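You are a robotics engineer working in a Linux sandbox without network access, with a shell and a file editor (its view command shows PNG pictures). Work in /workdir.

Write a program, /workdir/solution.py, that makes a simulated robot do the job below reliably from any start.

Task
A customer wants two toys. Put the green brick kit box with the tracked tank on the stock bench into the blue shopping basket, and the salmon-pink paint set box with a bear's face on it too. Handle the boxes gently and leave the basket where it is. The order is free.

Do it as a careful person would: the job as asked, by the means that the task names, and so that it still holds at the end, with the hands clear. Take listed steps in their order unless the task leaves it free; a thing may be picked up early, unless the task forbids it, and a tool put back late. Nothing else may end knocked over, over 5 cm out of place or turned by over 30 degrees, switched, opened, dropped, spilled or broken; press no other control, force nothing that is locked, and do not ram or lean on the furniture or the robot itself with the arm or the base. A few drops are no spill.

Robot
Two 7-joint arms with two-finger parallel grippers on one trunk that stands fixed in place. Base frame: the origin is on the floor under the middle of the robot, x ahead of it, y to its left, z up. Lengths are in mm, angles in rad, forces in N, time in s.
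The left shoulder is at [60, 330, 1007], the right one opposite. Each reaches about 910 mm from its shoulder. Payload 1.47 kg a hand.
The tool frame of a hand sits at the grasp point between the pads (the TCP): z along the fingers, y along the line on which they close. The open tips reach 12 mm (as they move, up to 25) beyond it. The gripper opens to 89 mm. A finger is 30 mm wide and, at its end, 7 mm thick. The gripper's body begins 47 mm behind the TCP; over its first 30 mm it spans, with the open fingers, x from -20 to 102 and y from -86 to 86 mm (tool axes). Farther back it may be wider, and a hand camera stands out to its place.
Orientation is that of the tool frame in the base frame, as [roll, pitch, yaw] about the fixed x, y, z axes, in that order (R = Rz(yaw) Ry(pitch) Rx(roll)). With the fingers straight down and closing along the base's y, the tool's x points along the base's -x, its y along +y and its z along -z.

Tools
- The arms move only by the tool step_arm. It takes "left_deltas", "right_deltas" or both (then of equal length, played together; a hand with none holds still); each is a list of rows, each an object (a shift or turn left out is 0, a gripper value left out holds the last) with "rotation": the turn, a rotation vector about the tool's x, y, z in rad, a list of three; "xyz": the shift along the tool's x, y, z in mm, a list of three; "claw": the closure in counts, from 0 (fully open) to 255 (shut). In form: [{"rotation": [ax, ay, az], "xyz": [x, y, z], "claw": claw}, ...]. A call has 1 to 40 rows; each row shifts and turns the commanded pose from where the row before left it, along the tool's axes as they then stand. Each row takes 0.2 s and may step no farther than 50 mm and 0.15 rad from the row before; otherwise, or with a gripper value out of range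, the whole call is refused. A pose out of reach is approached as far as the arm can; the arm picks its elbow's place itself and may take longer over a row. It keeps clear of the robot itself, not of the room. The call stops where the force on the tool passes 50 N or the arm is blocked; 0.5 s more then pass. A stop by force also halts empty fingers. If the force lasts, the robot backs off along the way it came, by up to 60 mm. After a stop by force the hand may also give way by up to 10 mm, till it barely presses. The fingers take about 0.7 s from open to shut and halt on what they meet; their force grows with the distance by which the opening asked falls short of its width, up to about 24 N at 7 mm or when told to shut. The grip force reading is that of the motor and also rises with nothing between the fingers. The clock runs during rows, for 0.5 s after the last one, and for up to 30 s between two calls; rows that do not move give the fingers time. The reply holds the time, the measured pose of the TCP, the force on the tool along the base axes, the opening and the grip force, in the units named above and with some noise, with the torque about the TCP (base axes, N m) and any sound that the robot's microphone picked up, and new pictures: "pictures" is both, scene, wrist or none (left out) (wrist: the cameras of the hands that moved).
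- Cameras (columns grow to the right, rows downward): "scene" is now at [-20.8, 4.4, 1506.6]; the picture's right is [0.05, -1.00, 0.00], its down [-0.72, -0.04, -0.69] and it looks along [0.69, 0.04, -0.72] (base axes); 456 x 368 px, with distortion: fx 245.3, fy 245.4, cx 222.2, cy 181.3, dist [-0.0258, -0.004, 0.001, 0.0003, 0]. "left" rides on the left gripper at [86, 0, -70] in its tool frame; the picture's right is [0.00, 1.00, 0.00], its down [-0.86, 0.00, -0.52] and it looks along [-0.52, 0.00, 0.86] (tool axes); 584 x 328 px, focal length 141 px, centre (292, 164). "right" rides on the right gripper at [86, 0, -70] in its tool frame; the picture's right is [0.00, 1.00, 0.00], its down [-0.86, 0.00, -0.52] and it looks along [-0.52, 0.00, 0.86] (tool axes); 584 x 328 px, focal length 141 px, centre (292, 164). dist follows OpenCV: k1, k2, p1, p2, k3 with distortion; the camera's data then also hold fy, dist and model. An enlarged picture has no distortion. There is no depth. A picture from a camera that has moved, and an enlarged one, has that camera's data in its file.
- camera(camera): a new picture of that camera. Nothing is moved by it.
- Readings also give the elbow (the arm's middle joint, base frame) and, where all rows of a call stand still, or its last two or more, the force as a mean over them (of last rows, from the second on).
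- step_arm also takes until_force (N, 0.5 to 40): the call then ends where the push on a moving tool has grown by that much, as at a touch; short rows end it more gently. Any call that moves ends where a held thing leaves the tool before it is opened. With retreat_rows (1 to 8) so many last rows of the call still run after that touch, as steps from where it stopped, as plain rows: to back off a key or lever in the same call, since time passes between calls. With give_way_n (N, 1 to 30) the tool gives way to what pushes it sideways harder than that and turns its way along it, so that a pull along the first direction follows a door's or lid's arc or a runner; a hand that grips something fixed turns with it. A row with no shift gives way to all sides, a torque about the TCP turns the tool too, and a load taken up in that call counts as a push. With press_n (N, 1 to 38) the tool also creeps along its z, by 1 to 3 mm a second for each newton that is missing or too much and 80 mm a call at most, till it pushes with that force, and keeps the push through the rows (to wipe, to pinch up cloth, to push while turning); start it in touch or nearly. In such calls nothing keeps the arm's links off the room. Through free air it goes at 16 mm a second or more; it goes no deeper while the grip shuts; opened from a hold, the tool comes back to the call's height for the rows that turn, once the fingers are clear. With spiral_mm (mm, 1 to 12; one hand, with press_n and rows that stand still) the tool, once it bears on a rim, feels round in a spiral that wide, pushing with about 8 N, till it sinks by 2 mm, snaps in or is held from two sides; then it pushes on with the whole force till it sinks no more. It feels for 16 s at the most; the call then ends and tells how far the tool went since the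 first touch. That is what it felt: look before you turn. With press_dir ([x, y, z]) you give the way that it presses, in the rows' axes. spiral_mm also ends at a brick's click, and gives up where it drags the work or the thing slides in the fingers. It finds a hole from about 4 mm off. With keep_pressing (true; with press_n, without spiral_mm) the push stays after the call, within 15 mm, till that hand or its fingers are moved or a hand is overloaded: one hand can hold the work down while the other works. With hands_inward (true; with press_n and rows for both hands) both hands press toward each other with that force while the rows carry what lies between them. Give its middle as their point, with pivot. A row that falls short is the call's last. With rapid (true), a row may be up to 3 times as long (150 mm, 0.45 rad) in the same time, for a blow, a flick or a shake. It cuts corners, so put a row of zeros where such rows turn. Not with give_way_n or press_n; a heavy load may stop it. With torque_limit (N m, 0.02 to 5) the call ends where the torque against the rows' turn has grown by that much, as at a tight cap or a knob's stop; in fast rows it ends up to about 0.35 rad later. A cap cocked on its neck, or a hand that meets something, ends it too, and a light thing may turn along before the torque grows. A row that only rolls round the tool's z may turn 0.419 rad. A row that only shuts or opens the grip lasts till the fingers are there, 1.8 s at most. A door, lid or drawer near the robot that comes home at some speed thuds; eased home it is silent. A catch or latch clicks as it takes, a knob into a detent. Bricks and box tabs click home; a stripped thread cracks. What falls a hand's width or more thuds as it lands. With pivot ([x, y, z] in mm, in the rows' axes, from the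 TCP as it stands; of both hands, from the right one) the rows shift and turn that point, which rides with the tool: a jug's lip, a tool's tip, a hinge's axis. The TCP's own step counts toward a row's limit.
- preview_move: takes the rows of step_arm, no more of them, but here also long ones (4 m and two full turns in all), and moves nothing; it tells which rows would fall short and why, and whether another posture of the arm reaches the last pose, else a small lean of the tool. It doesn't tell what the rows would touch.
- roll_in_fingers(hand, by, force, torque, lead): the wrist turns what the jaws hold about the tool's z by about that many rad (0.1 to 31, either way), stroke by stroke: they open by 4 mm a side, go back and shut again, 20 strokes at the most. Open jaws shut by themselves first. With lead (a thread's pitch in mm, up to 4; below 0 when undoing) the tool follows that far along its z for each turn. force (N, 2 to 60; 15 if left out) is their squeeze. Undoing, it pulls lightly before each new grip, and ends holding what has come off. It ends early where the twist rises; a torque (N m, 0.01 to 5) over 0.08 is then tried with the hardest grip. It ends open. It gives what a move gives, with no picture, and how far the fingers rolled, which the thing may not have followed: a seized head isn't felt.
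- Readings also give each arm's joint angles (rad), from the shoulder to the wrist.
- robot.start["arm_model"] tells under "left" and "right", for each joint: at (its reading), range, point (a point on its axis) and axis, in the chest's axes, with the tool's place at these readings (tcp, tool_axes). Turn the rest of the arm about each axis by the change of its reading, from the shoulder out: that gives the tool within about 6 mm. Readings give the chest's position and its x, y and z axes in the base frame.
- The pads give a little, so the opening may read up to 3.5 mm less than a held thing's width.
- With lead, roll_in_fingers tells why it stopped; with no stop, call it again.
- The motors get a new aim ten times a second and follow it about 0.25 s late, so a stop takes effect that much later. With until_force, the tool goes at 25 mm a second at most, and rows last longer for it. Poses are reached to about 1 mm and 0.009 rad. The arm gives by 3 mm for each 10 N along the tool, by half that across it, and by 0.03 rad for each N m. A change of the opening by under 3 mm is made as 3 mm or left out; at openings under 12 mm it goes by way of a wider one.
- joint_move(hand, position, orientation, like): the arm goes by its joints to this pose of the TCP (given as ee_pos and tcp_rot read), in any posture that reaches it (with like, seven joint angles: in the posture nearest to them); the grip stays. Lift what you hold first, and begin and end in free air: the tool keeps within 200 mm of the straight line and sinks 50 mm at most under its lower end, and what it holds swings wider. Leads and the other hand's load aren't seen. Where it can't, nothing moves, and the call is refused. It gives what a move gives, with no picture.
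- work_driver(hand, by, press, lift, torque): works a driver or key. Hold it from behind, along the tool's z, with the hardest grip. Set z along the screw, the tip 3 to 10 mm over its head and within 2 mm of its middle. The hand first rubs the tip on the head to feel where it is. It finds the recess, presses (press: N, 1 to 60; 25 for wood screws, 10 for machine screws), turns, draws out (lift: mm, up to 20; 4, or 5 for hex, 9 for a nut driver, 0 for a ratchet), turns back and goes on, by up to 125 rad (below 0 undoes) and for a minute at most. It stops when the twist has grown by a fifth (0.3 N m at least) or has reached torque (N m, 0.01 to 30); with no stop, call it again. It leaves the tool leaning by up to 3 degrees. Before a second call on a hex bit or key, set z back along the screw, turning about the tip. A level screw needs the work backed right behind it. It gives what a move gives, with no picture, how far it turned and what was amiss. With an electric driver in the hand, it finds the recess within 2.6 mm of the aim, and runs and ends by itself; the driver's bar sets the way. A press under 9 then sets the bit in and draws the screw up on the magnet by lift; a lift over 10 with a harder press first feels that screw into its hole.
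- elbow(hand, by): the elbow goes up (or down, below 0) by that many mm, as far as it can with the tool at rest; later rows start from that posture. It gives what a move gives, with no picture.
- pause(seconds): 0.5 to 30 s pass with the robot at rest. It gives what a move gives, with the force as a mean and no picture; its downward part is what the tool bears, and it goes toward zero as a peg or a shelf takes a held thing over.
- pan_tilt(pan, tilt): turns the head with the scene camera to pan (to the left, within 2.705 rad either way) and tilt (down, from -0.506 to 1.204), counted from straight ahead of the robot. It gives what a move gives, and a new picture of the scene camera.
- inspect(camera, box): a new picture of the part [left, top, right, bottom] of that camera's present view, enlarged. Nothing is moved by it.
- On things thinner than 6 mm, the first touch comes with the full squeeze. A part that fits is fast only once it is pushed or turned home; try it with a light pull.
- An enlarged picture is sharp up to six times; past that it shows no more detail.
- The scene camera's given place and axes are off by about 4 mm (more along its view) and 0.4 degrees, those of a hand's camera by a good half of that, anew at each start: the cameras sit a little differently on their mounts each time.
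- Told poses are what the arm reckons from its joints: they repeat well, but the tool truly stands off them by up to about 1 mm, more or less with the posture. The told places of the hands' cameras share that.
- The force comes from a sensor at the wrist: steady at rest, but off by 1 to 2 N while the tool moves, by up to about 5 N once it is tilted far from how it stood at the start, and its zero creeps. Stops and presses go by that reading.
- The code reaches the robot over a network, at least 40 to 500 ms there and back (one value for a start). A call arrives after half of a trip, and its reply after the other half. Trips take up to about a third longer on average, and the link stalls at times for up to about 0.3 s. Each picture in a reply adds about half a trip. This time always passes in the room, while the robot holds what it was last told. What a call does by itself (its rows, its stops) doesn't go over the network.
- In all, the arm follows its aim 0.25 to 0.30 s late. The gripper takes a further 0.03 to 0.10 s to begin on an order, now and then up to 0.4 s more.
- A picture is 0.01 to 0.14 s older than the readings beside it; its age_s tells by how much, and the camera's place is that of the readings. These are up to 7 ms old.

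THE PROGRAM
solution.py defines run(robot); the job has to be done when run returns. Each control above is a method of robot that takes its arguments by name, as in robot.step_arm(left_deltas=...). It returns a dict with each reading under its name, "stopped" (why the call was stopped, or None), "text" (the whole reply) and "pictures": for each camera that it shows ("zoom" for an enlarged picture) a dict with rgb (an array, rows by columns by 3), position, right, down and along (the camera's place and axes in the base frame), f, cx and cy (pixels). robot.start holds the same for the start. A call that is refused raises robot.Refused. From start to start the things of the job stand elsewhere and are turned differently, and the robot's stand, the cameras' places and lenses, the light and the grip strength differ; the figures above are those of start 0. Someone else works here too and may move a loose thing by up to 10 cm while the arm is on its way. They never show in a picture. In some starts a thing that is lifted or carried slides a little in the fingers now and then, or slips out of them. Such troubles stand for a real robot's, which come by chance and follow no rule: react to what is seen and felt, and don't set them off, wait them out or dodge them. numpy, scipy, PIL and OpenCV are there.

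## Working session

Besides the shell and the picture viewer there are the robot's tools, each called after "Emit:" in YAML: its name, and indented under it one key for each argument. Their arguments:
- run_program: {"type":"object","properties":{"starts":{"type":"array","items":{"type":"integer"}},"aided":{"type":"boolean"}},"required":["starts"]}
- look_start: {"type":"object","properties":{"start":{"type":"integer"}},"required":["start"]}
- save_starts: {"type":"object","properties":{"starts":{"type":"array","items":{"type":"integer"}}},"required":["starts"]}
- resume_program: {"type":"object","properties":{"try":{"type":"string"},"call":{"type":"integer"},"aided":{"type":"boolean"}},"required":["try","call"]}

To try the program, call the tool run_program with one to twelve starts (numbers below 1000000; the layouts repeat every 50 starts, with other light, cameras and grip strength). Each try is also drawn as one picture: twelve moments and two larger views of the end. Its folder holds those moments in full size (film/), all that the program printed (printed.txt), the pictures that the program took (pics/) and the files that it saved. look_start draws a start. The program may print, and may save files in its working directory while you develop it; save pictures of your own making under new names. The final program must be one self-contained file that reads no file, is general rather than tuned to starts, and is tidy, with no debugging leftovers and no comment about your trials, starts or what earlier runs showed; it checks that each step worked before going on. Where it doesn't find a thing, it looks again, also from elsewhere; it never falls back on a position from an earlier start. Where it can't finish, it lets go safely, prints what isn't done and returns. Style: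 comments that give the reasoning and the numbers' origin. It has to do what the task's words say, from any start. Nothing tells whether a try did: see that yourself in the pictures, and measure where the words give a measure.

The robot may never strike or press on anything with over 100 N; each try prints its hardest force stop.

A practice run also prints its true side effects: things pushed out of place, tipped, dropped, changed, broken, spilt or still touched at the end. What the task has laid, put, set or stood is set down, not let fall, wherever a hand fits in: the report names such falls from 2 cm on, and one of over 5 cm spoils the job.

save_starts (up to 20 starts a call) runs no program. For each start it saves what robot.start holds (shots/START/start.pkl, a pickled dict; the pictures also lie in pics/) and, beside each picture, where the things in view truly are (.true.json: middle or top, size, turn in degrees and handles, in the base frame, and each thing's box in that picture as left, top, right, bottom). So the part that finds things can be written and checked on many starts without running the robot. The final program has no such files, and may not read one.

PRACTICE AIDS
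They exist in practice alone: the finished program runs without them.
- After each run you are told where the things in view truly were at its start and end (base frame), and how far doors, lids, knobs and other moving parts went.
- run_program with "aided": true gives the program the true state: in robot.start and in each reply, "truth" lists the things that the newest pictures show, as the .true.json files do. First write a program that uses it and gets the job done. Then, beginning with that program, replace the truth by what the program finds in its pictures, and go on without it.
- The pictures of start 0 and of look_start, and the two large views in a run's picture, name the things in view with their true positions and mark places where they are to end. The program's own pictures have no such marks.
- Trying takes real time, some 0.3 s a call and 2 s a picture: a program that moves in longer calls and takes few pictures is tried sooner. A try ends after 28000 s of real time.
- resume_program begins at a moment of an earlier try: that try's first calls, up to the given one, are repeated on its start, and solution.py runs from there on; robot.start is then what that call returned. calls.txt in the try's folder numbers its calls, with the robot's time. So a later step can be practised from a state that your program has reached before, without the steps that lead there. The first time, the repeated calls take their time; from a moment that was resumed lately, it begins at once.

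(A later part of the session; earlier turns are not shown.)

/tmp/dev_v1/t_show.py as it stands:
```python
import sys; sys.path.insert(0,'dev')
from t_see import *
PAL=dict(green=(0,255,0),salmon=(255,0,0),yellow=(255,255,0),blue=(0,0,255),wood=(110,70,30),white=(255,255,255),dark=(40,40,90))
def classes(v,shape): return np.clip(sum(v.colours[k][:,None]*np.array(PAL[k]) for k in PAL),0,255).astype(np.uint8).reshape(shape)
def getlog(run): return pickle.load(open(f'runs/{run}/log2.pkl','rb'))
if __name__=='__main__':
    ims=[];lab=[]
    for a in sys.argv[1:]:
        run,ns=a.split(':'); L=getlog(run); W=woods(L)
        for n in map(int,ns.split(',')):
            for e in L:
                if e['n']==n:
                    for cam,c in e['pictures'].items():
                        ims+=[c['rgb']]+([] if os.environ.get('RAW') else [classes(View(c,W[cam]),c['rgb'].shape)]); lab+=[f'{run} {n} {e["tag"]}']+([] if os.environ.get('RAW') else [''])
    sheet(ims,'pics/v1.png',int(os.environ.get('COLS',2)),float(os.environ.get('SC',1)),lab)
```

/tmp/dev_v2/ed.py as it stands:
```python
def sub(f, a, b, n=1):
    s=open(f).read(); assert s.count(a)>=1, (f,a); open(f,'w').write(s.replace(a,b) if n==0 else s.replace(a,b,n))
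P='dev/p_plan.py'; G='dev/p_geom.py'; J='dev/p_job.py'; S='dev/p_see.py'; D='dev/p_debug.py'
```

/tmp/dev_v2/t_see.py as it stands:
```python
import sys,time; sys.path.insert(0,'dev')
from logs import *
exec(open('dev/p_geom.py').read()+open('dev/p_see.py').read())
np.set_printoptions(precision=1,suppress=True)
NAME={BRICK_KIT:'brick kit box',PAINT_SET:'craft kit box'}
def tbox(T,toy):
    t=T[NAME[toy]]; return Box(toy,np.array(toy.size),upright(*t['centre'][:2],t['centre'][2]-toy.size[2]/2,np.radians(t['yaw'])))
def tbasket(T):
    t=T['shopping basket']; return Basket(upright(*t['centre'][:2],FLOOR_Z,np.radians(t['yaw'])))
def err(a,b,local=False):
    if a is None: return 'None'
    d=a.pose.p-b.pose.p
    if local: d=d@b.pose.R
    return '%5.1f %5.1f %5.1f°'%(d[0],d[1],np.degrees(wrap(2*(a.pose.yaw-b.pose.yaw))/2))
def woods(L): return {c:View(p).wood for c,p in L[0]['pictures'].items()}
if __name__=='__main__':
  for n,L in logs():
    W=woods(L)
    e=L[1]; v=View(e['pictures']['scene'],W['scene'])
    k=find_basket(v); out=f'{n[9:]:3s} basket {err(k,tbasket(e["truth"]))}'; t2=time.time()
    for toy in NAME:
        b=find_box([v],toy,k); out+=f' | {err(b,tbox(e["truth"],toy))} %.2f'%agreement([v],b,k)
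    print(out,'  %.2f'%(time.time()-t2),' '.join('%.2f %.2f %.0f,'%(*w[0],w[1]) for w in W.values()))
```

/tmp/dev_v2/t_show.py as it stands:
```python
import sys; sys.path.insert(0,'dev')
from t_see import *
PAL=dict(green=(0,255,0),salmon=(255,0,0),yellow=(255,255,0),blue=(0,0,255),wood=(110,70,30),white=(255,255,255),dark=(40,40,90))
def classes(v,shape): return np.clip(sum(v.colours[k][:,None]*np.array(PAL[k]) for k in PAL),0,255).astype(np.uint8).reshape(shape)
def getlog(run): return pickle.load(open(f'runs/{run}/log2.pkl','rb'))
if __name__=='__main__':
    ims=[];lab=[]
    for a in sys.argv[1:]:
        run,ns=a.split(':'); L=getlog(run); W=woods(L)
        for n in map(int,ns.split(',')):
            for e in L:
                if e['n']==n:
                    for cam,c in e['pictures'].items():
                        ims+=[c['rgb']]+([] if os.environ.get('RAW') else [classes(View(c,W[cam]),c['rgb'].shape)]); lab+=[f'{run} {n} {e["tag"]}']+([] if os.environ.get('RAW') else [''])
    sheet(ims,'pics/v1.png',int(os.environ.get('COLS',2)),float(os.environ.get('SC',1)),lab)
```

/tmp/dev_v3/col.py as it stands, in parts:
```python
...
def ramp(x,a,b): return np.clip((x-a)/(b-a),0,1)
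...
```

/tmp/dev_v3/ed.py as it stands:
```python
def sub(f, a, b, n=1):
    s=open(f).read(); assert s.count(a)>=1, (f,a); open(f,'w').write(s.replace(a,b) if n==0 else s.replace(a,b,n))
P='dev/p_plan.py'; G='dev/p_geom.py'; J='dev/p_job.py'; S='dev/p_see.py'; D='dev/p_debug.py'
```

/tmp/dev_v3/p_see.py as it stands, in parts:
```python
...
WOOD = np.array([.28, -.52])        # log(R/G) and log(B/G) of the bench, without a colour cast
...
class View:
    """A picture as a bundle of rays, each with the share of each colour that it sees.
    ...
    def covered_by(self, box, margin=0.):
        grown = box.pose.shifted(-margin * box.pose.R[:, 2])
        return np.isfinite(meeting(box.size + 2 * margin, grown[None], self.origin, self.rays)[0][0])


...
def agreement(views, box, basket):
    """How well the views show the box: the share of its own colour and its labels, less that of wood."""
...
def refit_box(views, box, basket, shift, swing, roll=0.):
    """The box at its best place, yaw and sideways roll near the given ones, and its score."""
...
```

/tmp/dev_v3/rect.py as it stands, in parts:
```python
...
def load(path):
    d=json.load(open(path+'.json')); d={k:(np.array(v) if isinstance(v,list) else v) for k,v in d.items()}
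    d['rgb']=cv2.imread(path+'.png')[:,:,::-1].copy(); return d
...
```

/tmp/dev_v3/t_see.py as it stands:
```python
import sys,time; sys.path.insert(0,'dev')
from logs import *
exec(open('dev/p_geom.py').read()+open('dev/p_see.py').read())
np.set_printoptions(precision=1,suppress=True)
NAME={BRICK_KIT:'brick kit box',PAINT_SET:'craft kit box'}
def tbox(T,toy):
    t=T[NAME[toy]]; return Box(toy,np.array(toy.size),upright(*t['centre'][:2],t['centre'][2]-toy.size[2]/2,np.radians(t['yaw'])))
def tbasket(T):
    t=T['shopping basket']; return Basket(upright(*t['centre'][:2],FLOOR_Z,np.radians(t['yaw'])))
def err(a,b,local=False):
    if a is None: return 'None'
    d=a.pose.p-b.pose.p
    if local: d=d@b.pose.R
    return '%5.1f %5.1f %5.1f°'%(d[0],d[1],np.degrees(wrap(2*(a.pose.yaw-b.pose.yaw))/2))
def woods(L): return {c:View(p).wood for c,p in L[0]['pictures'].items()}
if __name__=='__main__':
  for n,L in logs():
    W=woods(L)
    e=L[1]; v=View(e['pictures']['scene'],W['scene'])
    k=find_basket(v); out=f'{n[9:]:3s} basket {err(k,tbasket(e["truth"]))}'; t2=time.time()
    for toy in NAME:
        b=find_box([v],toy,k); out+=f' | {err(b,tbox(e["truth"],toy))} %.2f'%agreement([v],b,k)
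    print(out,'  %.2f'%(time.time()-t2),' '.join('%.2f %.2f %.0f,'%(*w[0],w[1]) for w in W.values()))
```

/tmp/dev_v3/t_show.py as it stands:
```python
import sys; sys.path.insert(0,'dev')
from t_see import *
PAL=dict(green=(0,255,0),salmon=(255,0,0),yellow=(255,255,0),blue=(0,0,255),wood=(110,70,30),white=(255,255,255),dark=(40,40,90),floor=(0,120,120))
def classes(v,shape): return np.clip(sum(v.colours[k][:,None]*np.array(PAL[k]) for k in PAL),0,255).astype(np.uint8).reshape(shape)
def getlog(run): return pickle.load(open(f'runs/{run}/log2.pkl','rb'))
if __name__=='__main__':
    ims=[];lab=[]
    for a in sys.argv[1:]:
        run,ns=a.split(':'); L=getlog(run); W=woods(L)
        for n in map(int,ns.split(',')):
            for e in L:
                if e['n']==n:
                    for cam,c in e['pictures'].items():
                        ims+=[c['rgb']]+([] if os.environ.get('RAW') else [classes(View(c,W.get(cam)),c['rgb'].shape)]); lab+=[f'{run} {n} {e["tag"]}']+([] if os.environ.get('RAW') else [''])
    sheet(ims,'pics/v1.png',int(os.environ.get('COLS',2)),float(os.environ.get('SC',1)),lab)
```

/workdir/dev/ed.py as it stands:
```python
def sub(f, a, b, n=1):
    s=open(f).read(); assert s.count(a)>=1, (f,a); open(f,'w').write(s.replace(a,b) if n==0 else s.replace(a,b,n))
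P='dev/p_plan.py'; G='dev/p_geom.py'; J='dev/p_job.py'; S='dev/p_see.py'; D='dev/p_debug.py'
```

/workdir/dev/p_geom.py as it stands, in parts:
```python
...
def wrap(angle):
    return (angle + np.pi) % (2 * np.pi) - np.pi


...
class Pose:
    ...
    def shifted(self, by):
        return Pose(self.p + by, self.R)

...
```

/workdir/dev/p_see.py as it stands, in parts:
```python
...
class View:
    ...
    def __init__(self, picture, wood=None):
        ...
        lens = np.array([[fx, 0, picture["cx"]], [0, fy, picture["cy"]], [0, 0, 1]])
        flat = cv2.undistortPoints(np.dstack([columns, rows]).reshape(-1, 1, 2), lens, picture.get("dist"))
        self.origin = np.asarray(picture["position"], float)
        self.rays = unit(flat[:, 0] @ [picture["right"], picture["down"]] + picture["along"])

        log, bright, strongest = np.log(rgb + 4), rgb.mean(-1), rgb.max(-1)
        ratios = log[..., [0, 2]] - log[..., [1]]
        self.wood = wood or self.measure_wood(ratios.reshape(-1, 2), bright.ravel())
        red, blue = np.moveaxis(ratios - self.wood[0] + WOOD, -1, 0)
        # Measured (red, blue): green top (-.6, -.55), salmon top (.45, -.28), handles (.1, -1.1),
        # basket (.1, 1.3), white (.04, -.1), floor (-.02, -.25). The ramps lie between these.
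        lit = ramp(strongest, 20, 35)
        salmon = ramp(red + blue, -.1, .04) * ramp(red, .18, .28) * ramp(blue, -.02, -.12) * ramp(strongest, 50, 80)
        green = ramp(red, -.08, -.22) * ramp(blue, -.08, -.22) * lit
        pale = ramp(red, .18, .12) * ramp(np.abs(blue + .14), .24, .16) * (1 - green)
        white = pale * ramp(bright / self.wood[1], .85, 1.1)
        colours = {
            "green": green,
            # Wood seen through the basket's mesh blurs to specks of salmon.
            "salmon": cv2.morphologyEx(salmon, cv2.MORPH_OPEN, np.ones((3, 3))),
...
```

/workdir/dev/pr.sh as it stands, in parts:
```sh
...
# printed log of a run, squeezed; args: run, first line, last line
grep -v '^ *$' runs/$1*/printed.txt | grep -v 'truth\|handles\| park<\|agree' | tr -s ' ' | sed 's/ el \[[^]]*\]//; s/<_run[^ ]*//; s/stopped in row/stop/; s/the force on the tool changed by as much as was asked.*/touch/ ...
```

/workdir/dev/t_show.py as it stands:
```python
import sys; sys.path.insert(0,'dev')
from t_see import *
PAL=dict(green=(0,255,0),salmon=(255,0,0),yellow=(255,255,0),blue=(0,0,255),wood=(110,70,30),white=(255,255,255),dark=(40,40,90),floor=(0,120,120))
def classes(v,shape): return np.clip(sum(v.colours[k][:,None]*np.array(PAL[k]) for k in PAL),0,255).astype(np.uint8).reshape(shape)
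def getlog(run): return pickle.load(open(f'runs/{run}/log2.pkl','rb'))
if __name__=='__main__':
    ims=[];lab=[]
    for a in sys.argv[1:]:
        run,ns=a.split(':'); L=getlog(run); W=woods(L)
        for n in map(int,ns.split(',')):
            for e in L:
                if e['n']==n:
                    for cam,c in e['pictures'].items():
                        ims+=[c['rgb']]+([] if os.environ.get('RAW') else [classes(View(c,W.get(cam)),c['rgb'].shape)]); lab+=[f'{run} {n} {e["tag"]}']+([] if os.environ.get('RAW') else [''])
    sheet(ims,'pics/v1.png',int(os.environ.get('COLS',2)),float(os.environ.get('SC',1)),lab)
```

```bash
cd /workdir && f() { grep -v '^ *$' runs/$1/printed.txt | grep -v ' park<\|handles' | tr -s ' ' | sed 's/ el \[[^]]*\]//; s/<_run[^ ]*//; s/stopped in row/stop/; s/the force on the tool changed by as much as was asked.*/touch/; s/array//g' | sed "$2" | cut -c1-170; }; f 032_start160 "s/, ('shopp.*//" | sed -n '22,45p'; echo ......;  f 032_start161 "s/('brick[^)]*), ('shopp[^)]*),//" | grep -n -B12 'no longer' | tail -14; echo .....; f 032_start152 "s/('brick[^)]*), ('shopp[^)]*),//" | grep -v 'agree\|look_from' | sed -n '/ 59 208/,/ 13[0-9] /p' | uniq | grep -v 'fingers<'
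```

```text
 agree 0.95 green 1v [ 731.9 -267.4 900. ] yaw 21.1 tilt 0 h200
 14 75.7 r fingers<approach<advance [699, -279, 1091] F [-0.3, 0.2, 0.2] w 84.0 0.0 q7 -0.4 
 15 76.7 r approach<advance [713, -274, 1048] F [-0.7, 0.0, 0.4] w 84.0 0.2 q7 -0.4 
 16 79.9 r approach<advance [734, -267, 987] F [-0.1, 0.1, 0.1] w 84.0 0.0 q7 -0.3 
 truth [('brick', [734.0, -266.0, 900.0], -159.0, 0)
 agree 0.97 green 1v [ 733.2 -266.9 900. ] yaw 20.9 tilt 0 h200
 18 81.9 r fingers<lift<advance [734, -267, 988] F [-0.5, 0.8, 2.5] w 59.5 23.4 q7 -0.3 
 truth [('brick', [734.0, -267.0, 900.0], -159.0, 0)
 grip slid [0. 0. 0.] turn 0.0 low 800 [ 733.8 -266.8 900.7] yaw 21.0 tilt 0 h200
 20 84.4 r lift<advance [733, -268, 1003] F [1.6, 1.3, 2.3] w 59.5 24.1 q7 -0.3 
 21 88.0 r lift<advance [684, -273, 1250] F [-0.5, 0.4, -3.8] w 59.3 23.7 q7 -0.3 
 truth [('brick', [685.0, -272.0, 1141.0], -159.0, 1)
 grip slid [-0.8 0. 26.1] turn 2.3 low 1032 [ 688.9 -270.7 1137.3] yaw 20.8 tilt 2 h200
 23 89.6 r put_back<advance [683, -271, 1278] F [-0.2, 0.0, -3.6] w 59.3 24.2 q7 -0.2 
 24 91.4 r cross<put_back [682, -271, 1278] F [-0.4, 0.1, -4.0] w 59.3 23.2 q7 -0.2 
 truth [('brick', [680.0, -273.0, 1169.0], -159.0, 2)
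 grip slid [-0.8 0. 26.1] turn 2.3 low 1065 [ 683.1 -271. 1165.1] yaw 20.8 tilt 0 h200
 26 96.8 r set_down<put_back [704, -270, 1168] F [-0.4, 0.0, 0.9] w 0.0 17.4 q7 -0.3 stop 5 (right hand): the held thing left the tool; the commanded pose is now the meas
Looking again: the brick kit box has slid to the fingers' ends
 27 98.2 r fingers<travel<park<survey [704, -270, 1168] F [-0.5, 0.1, 0.4] w 88.9 0.0 q7 -0.3 
 28 101.4 r travel<park<survey<w [329, -520, 1269] F [-0.2, 0.1, 0.4] w 88.9 0.0 q7 -0.8 
 truth [('brick', [692.0, -271.0, 900.0], -156.0, 0)
 31 108.7 r travel<look_from_above<sur [596, -21, 1232] F [-0.5, 0.4, 0.5] w 88.9 0.1 q7 0.0 
 truth [('brick', [692.0, -271.0, 900.0], -156.0, 0)
......
--
106- 75 250.4 l travel<look_from_above<sur [572, 9, 1230] F [-0.5, -0.4, 1.1] w 88.8 0.2 q7 -0.0 
107- truth [ ('craft', [411.0, 285.0, 905.0], -74.0, 0)]
108- agree 0.94 green 2v [603. -59.9 900. ] yaw -5.4 tilt 0 h200
109- agree 0.71 salmon 2v [414.7 284.9 905. ] yaw -74.9 tilt 0 h210
110- 77 264.3 l travel<look_from_above<sur [365, 291, 1230] F [-0.4, -1.1, 0.9] w 88.8 0.1 q7 -0.3 
111- truth [ ('craft', [411.0, 285.0, 905.0], -74.0, 0)]
112- agree 0.65 salmon 3v [412.6 283.9 905. ] yaw 105.3 tilt 0 h210
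113-SURVEY basket [607.8 -20.9 803. ] yaw -5.2 tilt 0 | green [603. -59.9 900. ] yaw -5.4 tilt 0 h200 | salmon [412.6 283.9 905. ] yaw 105.3 tilt 0 h210
114-PLAN salmon left cost 0.8/2.7 tilt 28.0 [ -0. 0. 191.] askew 0.0 [[0.0, 0.0, 0.0], [0.0, 0.0, 0.0]] [-59. 52.] 0.0
115- 79 275.7 l travel<approach<advance [406, 309, 1098] F [0.0, 0.0, 0.1] w 88.8 0.1 q7 -1.5 
116- truth [ ('craft', [411.0, 285.0, 905.0], -74.0, 0)]
117- agree 0.42 salmon 1v [403.8 303.9 905. ] yaw 107.0 tilt 0 h210
118:Looking again: the paint set box is no longer where it was
.....
 59 208.7 l lift<advance [549, 230, 1194] F [0.3, 0.4, 0.0] w 0.0 22.4 q7 -1.3 stop 11 (left hand): the held thing left the tool; the commanded pose is now the measured o
Looking again: the paint set box slipped out
 truth [ ('craft', [699.0, 252.0, 826.0], 104.0, 90)]
SURVEY basket [649.1 -49.8 803. ] yaw -0.3 tilt 0 | green [658.1 -90.5 900. ] yaw 7.0 tilt 0 h200 | salmon [698.8 254. 826.5] yaw -77.1 tilt 90 h210
 truth [ ('craft', [699.0, 252.0, 826.0], 104.0, 90)]
PLAN push [698.8 254. 826.5] yaw -77.1 tilt 0 h53 edge 295 now inf push 29.3 (([843.1, 261.4, 858.1]), ([622.1, 171.8, 858.1]), ([ 12.9, -25.4, 50. ]))
 69 249.1 l travel<push<stand_up<advan [843, 261, 1060] F [0.0, 0.3, 0.0] w 88.8 0.0 q7 1.0 
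 70 257.8 l push<stand_up<advance [843, 262, 858] F [0.3, 0.4, 0.2] w 88.8 0.1 q7 1.5 
 71 264.1 l push<stand_up<advance [727, 197, 858] F [0.4, 0.4, 0.1] w 88.8 0.0 q7 1.9 stop 6 (left hand): touch
 72 272.8 l push<stand_up<advance [728, 197, 1059] F [0.6, 0.6, 0.1] w 88.8 0.1 q7 0.8 
Looking again: the fallen box doesn't slide
 73 274.2 l withdraw<park<survey<w [703, 199, 1113] F [0.5, 0.6, 0.2] w 88.8 0.1 q7 0.5 
 74 275.1 l withdraw<park<survey<w [704, 201, 1120] F [0.4, 0.7, -0.2] w 88.8 0.0 q7 0.5 
 75 279.5 l travel<park<survey<w [330, 519, 1272] F [0.5, 0.6, 0.1] w 88.8 0.1 q7 -0.8 
 truth [ ('craft', [610.0, 241.0, 826.0], 83.0, 90)]
SURVEY basket [648.5 -49.5 803. ] yaw -0.3 tilt 0 | green [653. -90.5 900. ] yaw 7.0 tilt 0 h200 | salmon [609.3 241. 826.5] yaw 81.6 tilt 90 h210
 truth [ ('craft', [610.0, 241.0, 826.0], 83.0, 90)]
PLAN push [609.3 241. 826.5] yaw 81.6 tilt 0 h53 edge 295 now inf push 18.6 (([747.6, 203.7, 858.1]), ([522.3, 197.4, 858.1]), ([ -8.4, -38.8, 50. ]))
 84 314.2 l travel<push<stand_up<advan [748, 204, 1059] F [0.4, 1.0, -0.1] w 88.8 0.1 q7 0.6 
 85 322.9 l push<stand_up<advance [748, 204, 858] F [0.3, 0.6, 0.0] w 88.8 0.0 q7 1.2 
 86 328.6 l push<stand_up<advance [630, 189, 859] F [0.2, 1.0, -0.9] w 88.8 0.1 q7 0.9 stop 6 (left hand): touch
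 87 337.3 l push<stand_up<advance [631, 190, 1058] F [0.5, 1.1, -0.1] w 88.8 0.0 q7 2.0 
Looking again: the fallen box doesn't slide
 88 338.8 l withdraw<park<survey<w [608, 200, 1113] F [0.6, 0.6, -0.1] w 88.8 0.0 q7 2.2 
 89 339.7 l withdraw<park<survey<w [608, 200, 1119] F [0.5, 0.8, -0.2] w 88.8 0.0 q7 2.2 
 90 344.3 l travel<park<survey<w [349, 501, 1262] F [0.5, 0.5, 0.3] w 88.8 0.2 q7 2.6 left hand out of reach, approached as far as the arm can: row 12 (row 12: joint 5, 6
 truth [ ('craft', [527.0, 260.0, 826.0], 66.0, 90)]
SURVEY basket [648.9 -49.4 803. ] yaw -0.3 tilt 0 | green [653.3 -90.3 900. ] yaw 7.4 tilt 0 h200 | salmon [525.5 261.6 826.5] yaw -113.7 tilt 90 h210
 truth [ ('craft', [527.0, 260.0, 826.0], 66.0, 90)]
PLAN push [525.5 261.6 826.5] yaw -113.7 tilt 0 h53 edge 295 now inf push 15.4 (([653.1, 196.5, 853.4]), ([521.6, 248. , 853.4]), ([-23.7, -28.9, 35. ]))
 99 381.9 l travel<push<stand_up<advan [654, 196, 1054] F [0.4, 0.8, -0.3] w 88.8 0.1 q7 -0.4 
100 390.7 l push<stand_up<advance [653, 196, 853] F [0.3, 0.6, -0.1] w 88.8 0.2 q7 -0.4 
101 397.1 l push<stand_up<advance [522, 248, 855] F [1.9, 0.5, 1.4] w 88.8 0.5 q7 -0.5 
102 405.8 l push<stand_up<advance [522, 250, 1054] F [0.4, 0.8, -0.2] w 88.8 0.0 q7 -0.2 
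103 407.3 l withdraw<park<survey<w [507, 259, 1111] F [0.7, 0.6, -0.5] w 88.8 0.1 q7 -0.2 
104 408.1 l withdraw<park<survey<w [507, 259, 1120] F [0.6, 0.6, -0.4] w 88.8 0.0 q7 -0.2 
105 411.4 l travel<park<survey<w [330, 520, 1272] F [0.5, 0.5, -0.2] w 88.8 0.1 q7 -0.1 
 truth [ ('craft', [420.0, 316.0, 826.0], 61.0, 90)]
SURVEY basket [648.8 -49.5 803. ] yaw -0.3 tilt 0 | green [651.8 -90.3 900. ] yaw 7.1 tilt 0 h200 | salmon [417.8 317.4 826.5] yaw 60.3 tilt 90 h210
 truth [ ('craft', [420.0, 316.0, 826.0], 61.0, 90)]
PLAN push [417.8 317.4 826.5] yaw 60.3 tilt 0 h53 edge 294 now inf push 10.1 (([518.3, 392.5, 843. ]), ([448.1, 237. , 843. ]), ([60.3, 16.4, 0. ]))
114 451.1 l travel<push<stand_up<advan [519, 393, 1044] F [0.6, 0.6, -0.2] w 88.8 0.0 q7 0.9 
115 459.8 l push<stand_up<advance [518, 392, 842] F [0.4, 0.7, -0.4] w 88.8 0.1 q7 1.0 
116 467.3 l push<stand_up<advance [448, 237, 844] F [0.8, 0.3, -1.0] w 88.8 0.4 q7 0.5 
117 476.0 l push<stand_up<advance [448, 238, 1044] F [0.1, 0.9, -0.8] w 88.8 0.2 q7 0.3 
118 477.6 l withdraw<park<survey<w [448, 238, 1104] F [0.3, 0.6, -0.6] w 88.8 0.1 q7 0.3 
119 478.7 l withdraw<park<survey<w [447, 237, 1119] F [0.4, 0.7, -0.7] w 88.8 0.0 q7 0.4 
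120 482.0 l travel<park<survey<w [331, 520, 1272] F [0.3, 0.5, -0.6] w 88.8 0.0 q7 -0.6 
 truth [ ('craft', [344.0, 251.0, 826.0], 16.0, 90)]
SURVEY basket [648.5 -49.8 803. ] yaw -0.4 tilt 0 | green [659.3 -90.1 900. ] yaw 7.2 tilt 0 h200 | salmon [339.9 254.6 826.5] yaw 14.2 tilt 90 h210
 truth [ ('craft', [344.0, 251.0, 826.0], 16.0, 90)]
PLAN push [339.9 254.6 826.5] yaw 14.2 tilt 0 h53 edge 302 now 2.2 push 8.3 (([329.1, 398.6, 858.1]), ([339.2, 369.6, 858.1]), ([104.2, 102.9, 50. ]))
129 514.1 l travel<swing<stand_up<adva [248, 384, 1064] F [0.5, 0.6, -0.5] w 88.8 0.1 q7 -0.6 
131 526.6 l swing<stand_up<advance [258, 323, 827] F [0.4, 0.8, -0.5] w 88.8 0.1 q7 -0.9 
133 535.9 l swing<stand_up<advance [350, 237, 1008] F [-0.6, 0.7, 0.5] w 52.5 27.5 q7 0.4 
134 536.9 l swing<stand_up<advance [349, 237, 1008] F [0.4, 0.6, -1.9] w 52.5 27.3 q7 0.4 stop 1 (left hand): touch
136 539.8 l withdraw<park<survey<w [352, 238, 1068] F [0.4, 0.5, -0.6] w 88.8 0.0 q7 0.4 
137 540.9 l withdraw<park<survey<w [352, 237, 1120] F [0.6, 0.4, -0.8] w 88.8 0.1 q7 0.5 
138 544.1 l travel<park<survey<w [329, 520, 1270] F [0.4, 0.4, -0.7] w 88.8 0.0 q7 -0.4 
 truth [ ('craft', [407.0, 253.0, 905.0], 14.0, 180)]
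SURVEY basket [648.5 -49.5 803. ] yaw -0.3 tilt 0 | green [651.8 -91. 900. ] yaw 7.3 tilt 0 h200 | salmon [402.1 254.3 905. ] yaw 13.4 tilt 0 h210
PLAN salmon left cost 1.3/3.7 tilt 28.0 [ -0. 0. 191.] askew 0.0 [[0.0, 0.0, 0.0], [0.0, 0.0, 50.0]] [-59. 52.] 0.0
145 570.0 l travel<approach<advance [376, 249, 1098] F [0.4, 0.3, -0.4] w 88.8 0.0 q7 0.1 
 truth [ ('craft', [407.0, 253.0, 905.0], 14.0, 180)]
PLAN salmon left cost 1.1/3.6 tilt 28.0 [ -0. 0. 191.] askew 0.0 [[0.0, 0.0, 0.0], [0.0, 0.0, 50.0]] [-59. 52.] 0.0
147 573.1 l travel<approach<advance [380, 244, 1099] F [0.4, 0.3, -0.6] w 88.8 0.1 q7 0.1 
 truth [ ('craft', [407.0, 253.0, 905.0], 14.0, 180)]
150 575.5 l approach<advance [390, 248, 1054] F [0.3, 0.2, -0.5] w 76.8 0.0 q7 0.1 
151 578.7 l approach<advance [406, 250, 991] F [0.5, 0.2, -0.5] w 76.8 0.1 q7 0.1 
 truth [ ('craft', [407.0, 253.0, 905.0], 14.0, 180)]
 truth [ ('craft', [408.0, 251.0, 905.0], 14.0, 180)]
 grip slid [0. 0. 0.] turn 0.0 low 799 [405.2 249.9 904.8] yaw 13.4 tilt 0 h210
155 582.3 l lift<advance [407, 251, 1007] F [0.4, 0.2, -3.3] w 52.5 27.9 q7 0.1 
156 585.7 l lift<advance [405, 252, 1255] F [0.1, 0.2, -3.1] w 52.5 27.6 q7 0.1 
 truth [ ('craft', [408.0, 252.0, 1165.0], 13.0, 179)]
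 grip slid [0. 0. 0.] turn 0.0 low 1064 [ 405. 251.4 1169.2] yaw 13.3 tilt 0 h210
158 588.2 l cross<advance [480, 134, 1256] F [0.3, 0.4, -0.8] w 0.0 22.8 q7 0.3 stop 7 (left hand): the held thing left the tool; the commanded pose is now the measured o
Looking again: the paint set box slipped out
 truth [ ('craft', [458.0, 160.0, 905.0], 6.0, 180)]
SURVEY basket [648.9 -49.5 803. ] yaw -0.2 tilt 0 | green [652.7 -90.5 900. ] yaw 7.0 tilt 0 h200 | salmon [456.2 161.6 905. ] yaw 7.0 tilt 0 h210
PLAN salmon left cost 1.9/4.2 tilt 28.0 [-43. 0. 191.] askew 0.0 [[0.0, 0.0, 0.0], [0.0, 0.0, 0.0]] [-59. 52.] 0.0
166 618.1 l travel<approach<advance [386, 154, 1098] F [0.3, 0.6, -0.6] w 88.8 0.1 q7 0.2 
 truth [ ('craft', [458.0, 160.0, 905.0], 6.0, 180)]
PLAN salmon left cost 2.4/4.7 tilt 28.0 [-43. 0. 191.] askew 0.0 [[0.0, 0.0, 0.0], [0.0, 0.0, 0.0]] [-59. 52.] 0.0
168 621.2 l travel<approach<advance [388, 150, 1098] F [0.1, 0.4, -0.5] w 88.8 0.0 q7 0.2 
 truth [ ('craft', [458.0, 160.0, 905.0], 6.0, 180)]
171 623.7 l approach<advance [399, 151, 1054] F [0.6, 0.3, -0.6] w 76.8 0.1 q7 0.2 
172 626.9 l approach<advance [414, 154, 992] F [0.1, 0.3, -0.4] w 76.8 0.1 q7 0.2 
 truth [ ('craft', [458.0, 160.0, 905.0], 6.0, 180)]
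 truth [ ('craft', [458.0, 159.0, 905.0], 6.0, 180)]
 grip slid [0. 0. 0.] turn 0.0 low 801 [457.5 158.6 906.1] yaw 6.0 tilt 0 h210
176 630.3 l lift<advance [415, 154, 1006] F [0.2, 0.3, -2.9] w 52.5 28.1 q7 0.2 
177 632.0 l lift<advance [415, 154, 1102] F [0.1, 0.4, -0.7] w 0.0 22.2 q7 0.2 stop 6 (left hand): the held thing left the tool; the commanded pose is now the measured on
178 633.4 l withdraw<put_back<advance [401, 152, 1160] F [0.2, 0.4, -0.4] w 0.0 22.4 q7 0.2 
179 634.2 l withdraw<put_back<advance [401, 152, 1161] F [0.1, 0.6, -0.4] w 0.0 22.9 q7 0.2 
Looking again: the paint set box slipped out
181 639.1 l travel<park<survey<w [330, 521, 1269] F [0.2, 0.4, -0.5] w 88.8 0.0 q7 -0.6 
 truth [ ('craft', [412.0, 152.0, 905.0], 8.0, 180)]
SURVEY basket [648.8 -49.5 803. ] yaw -0.3 tilt 0 | green [653.8 -90.8 900. ] yaw 7.4 tilt 0 h200 | salmon [408.6 154.5 905. ] yaw 6.6 tilt 0 h210
PLAN salmon left cost 0.8/3.2 tilt 28.0 [-14. 0. 191.] askew 0.0 [[0.0, 0.0, 0.0], [0.0, 0.0, 50.0]] [-59. 52.] -0.0
188 665.1 l travel<approach<advance [368, 151, 1098] F [0.3, 0.6, -0.4] w 88.8 0.2 q7 0.2 
 truth [ ('craft', [412.0, 152.0, 905.0], 8.0, 180)]
PLAN salmon left cost 1.0/3.4 tilt 28.0 [-14. 0. 191.] askew 0.0 [[0.0, 0.0, 50.0], [0.0, 0.0, 50.0]] [-59. 52.] -0.0
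190 668.5 l travel<approach<advance [370, 144, 1098] F [0.3, 0.5, -0.4] w 88.8 0.1 q7 0.3 
 truth [ ('craft', [412.0, 152.0, 905.0], 8.0, 180)]
193 671.0 l approach<advance [380, 145, 1055] F [0.1, 0.6, -0.2] w 76.8 0.1 q7 0.3 
194 674.4 l approach<advance [397, 149, 991] F [0.4, 0.5, -0.5] w 76.8 0.0 q7 0.2 
 truth [ ('craft', [412.0, 152.0, 905.0], 8.0, 180)]
 truth [ ('craft', [412.0, 151.0, 905.0], 8.0, 180)]
 grip slid [0. 0. 0.] turn 0.0 low 800 [410.9 150.6 905.5] yaw 8.2 tilt 0 h210
198 678.0 l lift<advance [396, 148, 1006] F [0.1, 0.4, -0.6] w 52.8 5.7 q7 0.2 
199 681.5 l lift<advance [351, 171, 1256] F [0.2, 0.3, -2.9] w 52.5 28.0 q7 0.2 
 truth [ ('craft', [363.0, 172.0, 1149.0], 8.0, 179)]
 grip slid [ 1.5 0. 20.9] turn -0.5 low 1043 [ 362.5 172.6 1148.6] yaw 8.2 tilt 1 h210
201 685.1 l cross<advance [534, 28, 1278] F [0.1, 0.8, -2.7] w 52.0 27.3 q7 0.4 
 truth [ ('craft', [548.0, 26.0, 1170.0], 0.0, 180)]
 grip slid [ 1.5 0. 20.9] turn -0.5 low 1065 [ 547.1 27.6 1170.8] yaw -0.3 tilt 0 h210
 truth [ ('craft', [547.0, 27.0, 1170.0], 0.0, 180)]
205 698.2 l set_down<advance [573, 5, 1013] F [0.2, 0.8, -2.5] w 52.5 27.3 q7 0.4 stop 11 (left hand): touch
207 700.9 l withdraw<let_go<set_down [559, 5, 1070] F [0.1, 0.7, -0.6] w 64.8 0.0 q7 0.4 
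208 702.0 l withdraw<let_go<set_down [558, 5, 1120] F [0.0, 0.7, -0.8] w 64.8 0.1 q7 0.4 
210 707.6 l travel<park<survey<w [331, 520, 1272] F [0.3, 0.6, -0.6] w 88.8 0.0 q7 -0.7 
 truth [ ('craft', [585.0, 4.0, 908.0], 0.0, 180)]
SURVEY basket [649. -49.6 803. ] yaw -0.3 tilt 0 | green [652.7 -91. 900. ] yaw 6.3 tilt 0 h200 | salmon [581.6 4.6 905. ] yaw -0.9 tilt 0 h210
215 726.0 l park [329, 521, 1269] F [-0.1, 0.5, -0.6] w 88.8 0.0 q7 -0.6 
```

```bash
cd /workdir && export OMP_NUM_THREADS=1 && grep -A3 'l travel<approach' runs/032_start161/printed.txt | grep -v truth | tr -s ' ' | cut -c1-120; python3 dev/t_show.py 032_start161:80,90,91,92,93
```

```text
 39 154.9 l travel<approach<advance [474, 320, 1098] F [-0.1, 0.0, 0.5] w 88.8 0.0 el [38, 349, 1303] q7 -1.7 
 agree 0.31 salmon 1v [439.9 280.1 905. ] yaw -87.1 tilt 0 h210
Looking again: the paint set box is no longer where it was
--
 50 195.8 l travel<approach<advance [407, 312, 1094] F [0.2, 0.0, 0.3] w 88.8 0.0 el [-35, 343, 1289] q7 -1.4 
 agree 0.58 salmon 1v [411.4 283.4 905. ] yaw -73.7 tilt 0 h210
 52 197.6 l fingers<approach<advance [406, 312, 1094] F [0.1, 0.2, 0.3] w 76.8 0.0 el [-35, 343, 1289] q7 -1.4 
--
 79 275.7 l travel<approach<advance [406, 309, 1098] F [0.0, 0.0, 0.1] w 88.8 0.1 el [-47, 360, 1283] q7 -1.5 
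 agree 0.42 salmon 1v [403.8 303.9 905. ] yaw 107.0 tilt 0 h210
Looking again: the paint set box is no longer where it was
--
 90 310.3 l travel<approach<advance [406, 308, 1098] F [-0.6, -0.1, 0.4] w 88.8 0.1 el [-43, 360, 1285] q7 -1.5 
 agree 0.59 salmon 1v [410.4 282.7 905. ] yaw -74.3 tilt 0 h210
 92 312.1 l fingers<approach<advance [406, 308, 1098] F [-0.3, 0.0, 0.4] w 76.8 0.0 el [-43, 360, 1285] q7 -1.5 
```

View /workdir/pics/v1.png

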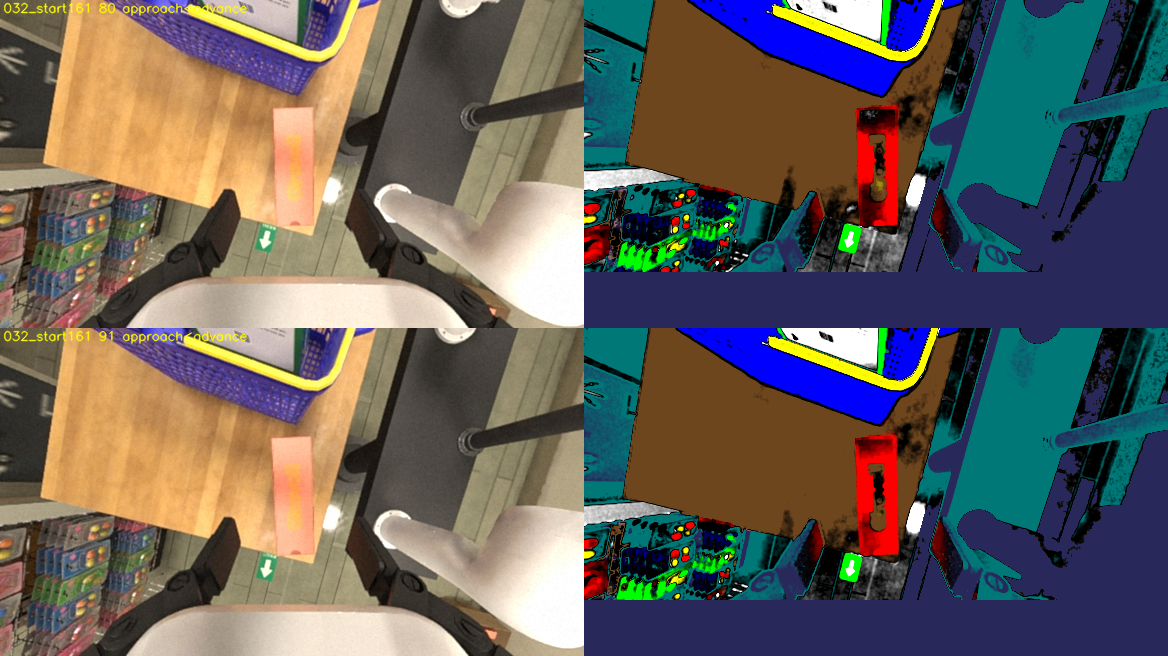

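```bash
cd /workdir && export OMP_NUM_THREADS=1 && cat dev/t_see.py | head -60; python3 - <<'E'
import sys; sys.path.insert(0,'dev')
from t_show import *
L=getlog('032_start161'); W=woods(L); print(W)
e=[e for e in L if e['n']==80][0]; c=e['pictures']['left']; rgb=cv2.GaussianBlur(c['rgb'].astype(np.float32),(0,0),1.2)
for name,(x,y) in dict(top=(293,114),top2=(285,125),mid=(280,160),letter=(294,160),letter2=(294,190),bot=(293,218),woodL=(255,130),woodR=(325,125),woodR2=(335,100),woodfar=(120,80),woodlow=(250,200)).items():
    p=rgb[y,x]; l=np.log(p+4); r=np.array([l[0]-l[1],l[2]-l[1]])
    print(name,p.round(),r.round(2),(r-W['left'][0]+WOOD).round(2))
E
```

```text
import sys,time; sys.path.insert(0,'dev')
from logs import *
exec(open('dev/p_geom.py').read()+open('dev/p_see.py').read())
np.set_printoptions(precision=1,suppress=True)
NAME={BRICK_KIT:'brick kit box',PAINT_SET:'craft kit box'}
def tbox(T,toy):
    t=T[NAME[toy]]; return Box(toy,np.array(toy.size),upright(*t['centre'][:2],t['centre'][2]-toy.size[2]/2,np.radians(t['yaw'])))
def tbasket(T):
    t=T['shopping basket']; return Basket(upright(*t['centre'][:2],FLOOR_Z,np.radians(t['yaw'])))
def err(a,b,local=False):
    if a is None: return 'None'
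    d=a.pose.p-b.pose.p
    if local: d=d@b.pose.R
    return '%5.1f %5.1f %5.1f°'%(d[0],d[1],np.degrees(wrap(2*(a.pose.yaw-b.pose.yaw))/2))
def woods(L): return {c:View(p).wood for c,p in L[0]['pictures'].items()}
if __name__=='__main__':
  for n,L in logs():
    W=woods(L)
    e=L[1]; v=View(e['pictures']['scene'],W['scene'])
    k=find_basket(v); out=f'{n[9:]:3s} basket {err(k,tbasket(e["truth"]))}'; t2=time.time()
    for toy in NAME:
        b=find_box([v],toy,k); out+=f' | {err(b,tbox(e["truth"],toy))} %.2f'%agreement([v],b,k)
    print(out,'  %.2f'%(time.time()-t2),' '.join('%.2f %.2f %.0f,'%(*w[0],w[1]) for w in W.values()))
{'scene': (array([ 0.3, -0.5], dtype=float32), np.float32(120.89699)), 'right': (array([ 0.3, -0.5], dtype=float32), np.float32(130.25226)), 'left': (array([ 0.3, -0.5], dtype=float32), np.float32(151.29651))}
top [254. 206. 170.] [ 0.2 -0.2] [ 0.2 -0.2]
top2 [254. 202. 164.] [ 0.2 -0.2] [ 0.2 -0.2]
mid [255. 156. 120.] [ 0.5 -0.3] [ 0.5 -0.2]
letter [254. 160.  83.] [ 0.4 -0.6] [ 0.4 -0.6]
letter2 [255. 208. 115.] [ 0.2 -0.6] [ 0.2 -0.6]
bot [254. 197. 158.] [ 0.2 -0.2] [ 0.2 -0.2]
woodL [193. 137.  82.] [ 0.3 -0.5] [ 0.3 -0.5]
woodR [220. 171. 115.] [ 0.2 -0.4] [ 0.2 -0.4]
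woodR2 [243. 188. 129.] [ 0.2 -0.4] [ 0.2 -0.4]
woodfar [225. 163.  91.] [ 0.3 -0.6] [ 0.3 -0.6]
woodlow [253. 212. 137.] [ 0.2 -0.4] [ 0.1 -0.4]
```

```bash
cd /workdir && cat > dev/t_hover.py <<'E'
import sys,glob; sys.path.insert(0,'dev')
from t_show import *
out=[]
for f in sorted(glob.glob(sys.argv[1])):
    L=pickle.load(open(f,'rb'))
    if len(L)<3 or L[0]['n']!=0 or not L[0]['truth']: continue
    W=woods(L)
    for e in L:
        if not e['tag'].startswith('approach'): continue
        (hand,c),=e['pictures'].items()
        tcp=np.array(e['now'][hand+'_ee_pos'])
        if any(n not in e['truth'] for n in list(NAME.values())+['shopping basket']): continue
        toy=min(NAME,key=lambda t:np.linalg.norm(tbox(e['truth'],t).middle-tcp))
        T=e['truth'][NAME[toy]]
        if T['tilt']%180>2 or toy.colour not in sys.argv[2]: continue
        b=tbox(e['truth'],toy); k=tbasket(e['truth']); v=View(c,W.get(hand))
        if np.linalg.norm((b.middle-tcp)[:2])>90: continue
        a=agreement([v],b,k); clip=(c['rgb'].reshape(-1,3)[v.covered_by(b),0]>250).mean()
        if tcp[2]>1040:
            s,_=refit_box([v],replace(b,pose=b.pose.shifted([6,-5,0])),k,25.,.2)
            d=(s.pose.p-b.pose.p)@b.pose.R
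            out.append((f[5:-9],e['n'],toy.colour,'hover',a,clip,d[0],d[1],np.degrees(wrap(s.pose.yaw-b.pose.yaw))))
        else: out.append((f[5:-9],e['n'],toy.colour,'grip',a,clip,0,0,0))
for col in ('green','salmon'):
    for kind in ('hover','grip'):
        o=[x for x in out if x[2]==col and x[3]==kind]
        if not o: continue
        A=np.array([x[4:] for x in o])
        print(col,kind,len(o),'agree min/5%%/med %.2f %.2f %.2f'%(A[:,0].min(),np.percentile(A[:,0],5),np.median(A[:,0])),'rms',np.sqrt((A[:,2:]**2).mean(0)),'max',np.abs(A[:,2:]).max(0))
        for x in sorted(o,key=lambda x:x[4])[:4]+([] if kind=='grip' else sorted(o,key=lambda x:-np.hypot(x[6],x[7]))[:3]): print('    ',x[0],x[1],'a %.2f clip %.2f  %.1f %.1f %.1f'%x[4:])
E
export OMP_NUM_THREADS=1; time python3 dev/t_hover.py 'runs/0*/log2.pkl' green,salmon
```

```text
green hover 123 agree min/5%/med 0.65 0.87 0.93 rms [2.5 1.7 0.4] max [10.8  3.8  1.2]
     032_start159 9 a 0.65 clip 0.05  0.9 1.7 -0.2
     032_start162 13 a 0.83 clip 0.22  -5.1 -3.0 -0.0
     032_start162 11 a 0.83 clip 0.22  -3.7 -3.2 -0.1
     031_start152 10 a 0.85 clip 0.00  2.5 3.4 0.4
     009_start52 11 a 0.89 clip 0.16  10.8 1.1 1.0
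     032_start162 13 a 0.83 clip 0.22  -5.1 -3.0 -0.0
     032_start152 11 a 0.87 clip 0.00  4.8 3.4 0.2
green grip 75 agree min/5%/med 0.81 0.90 0.98 rms [0. 0. 0.] max [0. 0. 0.]
     009_start52 34 a 0.81 clip 0.20  0.0 0.0 0.0
     009_start52 15 a 0.82 clip 0.06  0.0 0.0 0.0
     032_start162 17 a 0.88 clip 0.08  0.0 0.0 0.0
     031_start152 14 a 0.89 clip 0.01  0.0 0.0 0.0
salmon hover 100 agree min/5%/med 0.40 0.62 0.78 rms [3.  1.8 0.6] max [22.7  3.7  2.2]
     032_start161 80 a 0.40 clip 0.91  -22.7 -1.3 0.6
     032_start162 51 a 0.49 clip 0.90  0.8 -1.1 1.4
     032_start161 51 a 0.56 clip 0.90  4.3 -1.1 -0.2
     032_start161 91 a 0.57 clip 0.89  2.4 -1.4 -0.0
     032_start161 80 a 0.40 clip 0.91  -22.7 -1.3 0.6
     031_start166 37 a 0.75 clip 0.69  -4.5 -1.9 0.9
     032_start151 51 a 0.66 clip 0.71  -3.6 -3.2 -2.0
salmon grip 60 agree min/5%/med 0.60 0.61 0.71 rms [0. 0. 0.] max [0. 0. 0.]
     009_start59 77 a 0.60 clip 0.34  0.0 0.0 0.0
     031_start157 87 a 0.60 clip 0.22  0.0 0.0 0.0
     009_start59 98 a 0.61 clip 0.37  0.0 0.0 0.0
     031_start150 44 a 0.61 clip 0.00  0.0 0.0 0.0
real	1m3.504s
user	1m2.112s
sys	0m1.009s
```

```bash
cd /workdir && python3 - <<'E'
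import sys; sys.path.insert(0,'dev')
from ed import *
sub(S,'''        red, blue = np.moveaxis(ratios - self.wood[0] + WOOD, -1, 0)
''','''        red, blue = np.moveaxis(ratios - self.wood[0] + WOOD, -1, 0)
        # In glare the red channel clips first; on salmon and on wood its ratio then lacks about .15.
        red = red + .15 * ramp(rgb[..., 0], 245, 253) * ramp(red, .04, .12)
''')
E
export OMP_NUM_THREADS=1; time python3 dev/t_hover.py 'runs/0*/log2.pkl' green,salmon; python3 dev/t_show.py 032_start161:80 032_start162:51 009_start52:11 009_start59:77
```

```text
green hover 123 agree min/5%/med 0.65 0.87 0.93 rms [2.4 1.7 0.4] max [10.3  3.8  1.2]
     032_start159 9 a 0.65 clip 0.05  0.9 1.7 -0.2
     032_start162 13 a 0.83 clip 0.22  -5.1 -3.0 -0.0
     032_start162 11 a 0.83 clip 0.22  -3.7 -3.2 -0.1
     031_start152 10 a 0.85 clip 0.00  2.5 3.4 0.4
     009_start52 11 a 0.89 clip 0.16  10.3 1.2 1.0
     032_start162 13 a 0.83 clip 0.22  -5.1 -3.0 -0.0
     032_start152 11 a 0.87 clip 0.00  4.8 3.4 0.2
green grip 75 agree min/5%/med 0.81 0.90 0.98 rms [0. 0. 0.] max [0. 0. 0.]
     009_start52 34 a 0.81 clip 0.20  0.0 0.0 0.0
     009_start52 15 a 0.82 clip 0.06  0.0 0.0 0.0
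     032_start162 17 a 0.88 clip 0.08  0.0 0.0 0.0
     031_start152 14 a 0.89 clip 0.01  0.0 0.0 0.0
salmon hover 100 agree min/5%/med 0.68 0.74 0.81 rms [2.  1.8 0.6] max [4.5 3.7 2.2]
     032_start162 40 a 0.68 clip 0.00  0.7 -2.5 0.3
     009_start57 40 a 0.71 clip 0.00  -0.5 2.4 -0.2
     032_start151 40 a 0.71 clip 0.00  -3.2 -1.6 0.9
     032_start152 40 a 0.71 clip 0.03  3.0 1.4 0.2
     031_start166 37 a 0.83 clip 0.69  -4.5 -1.9 0.9
     032_start151 51 a 0.78 clip 0.71  -3.4 -3.2 -2.0
     032_start166 51 a 0.83 clip 0.43  -4.3 -1.7 0.2
salmon grip 60 agree min/5%/med 0.61 0.66 0.75 rms [0. 0. 0.] max [0. 0. 0.]
     031_start150 44 a 0.61 clip 0.00  0.0 0.0 0.0
     032_start150 93 a 0.62 clip 0.00  0.0 0.0 0.0
     009_start57 44 a 0.65 clip 0.00  0.0 0.0 0.0
     032_start151 85 a 0.66 clip 0.25  0.0 0.0 0.0
real	1m5.342s
user	1m3.858s
sys	0m1.384s
```

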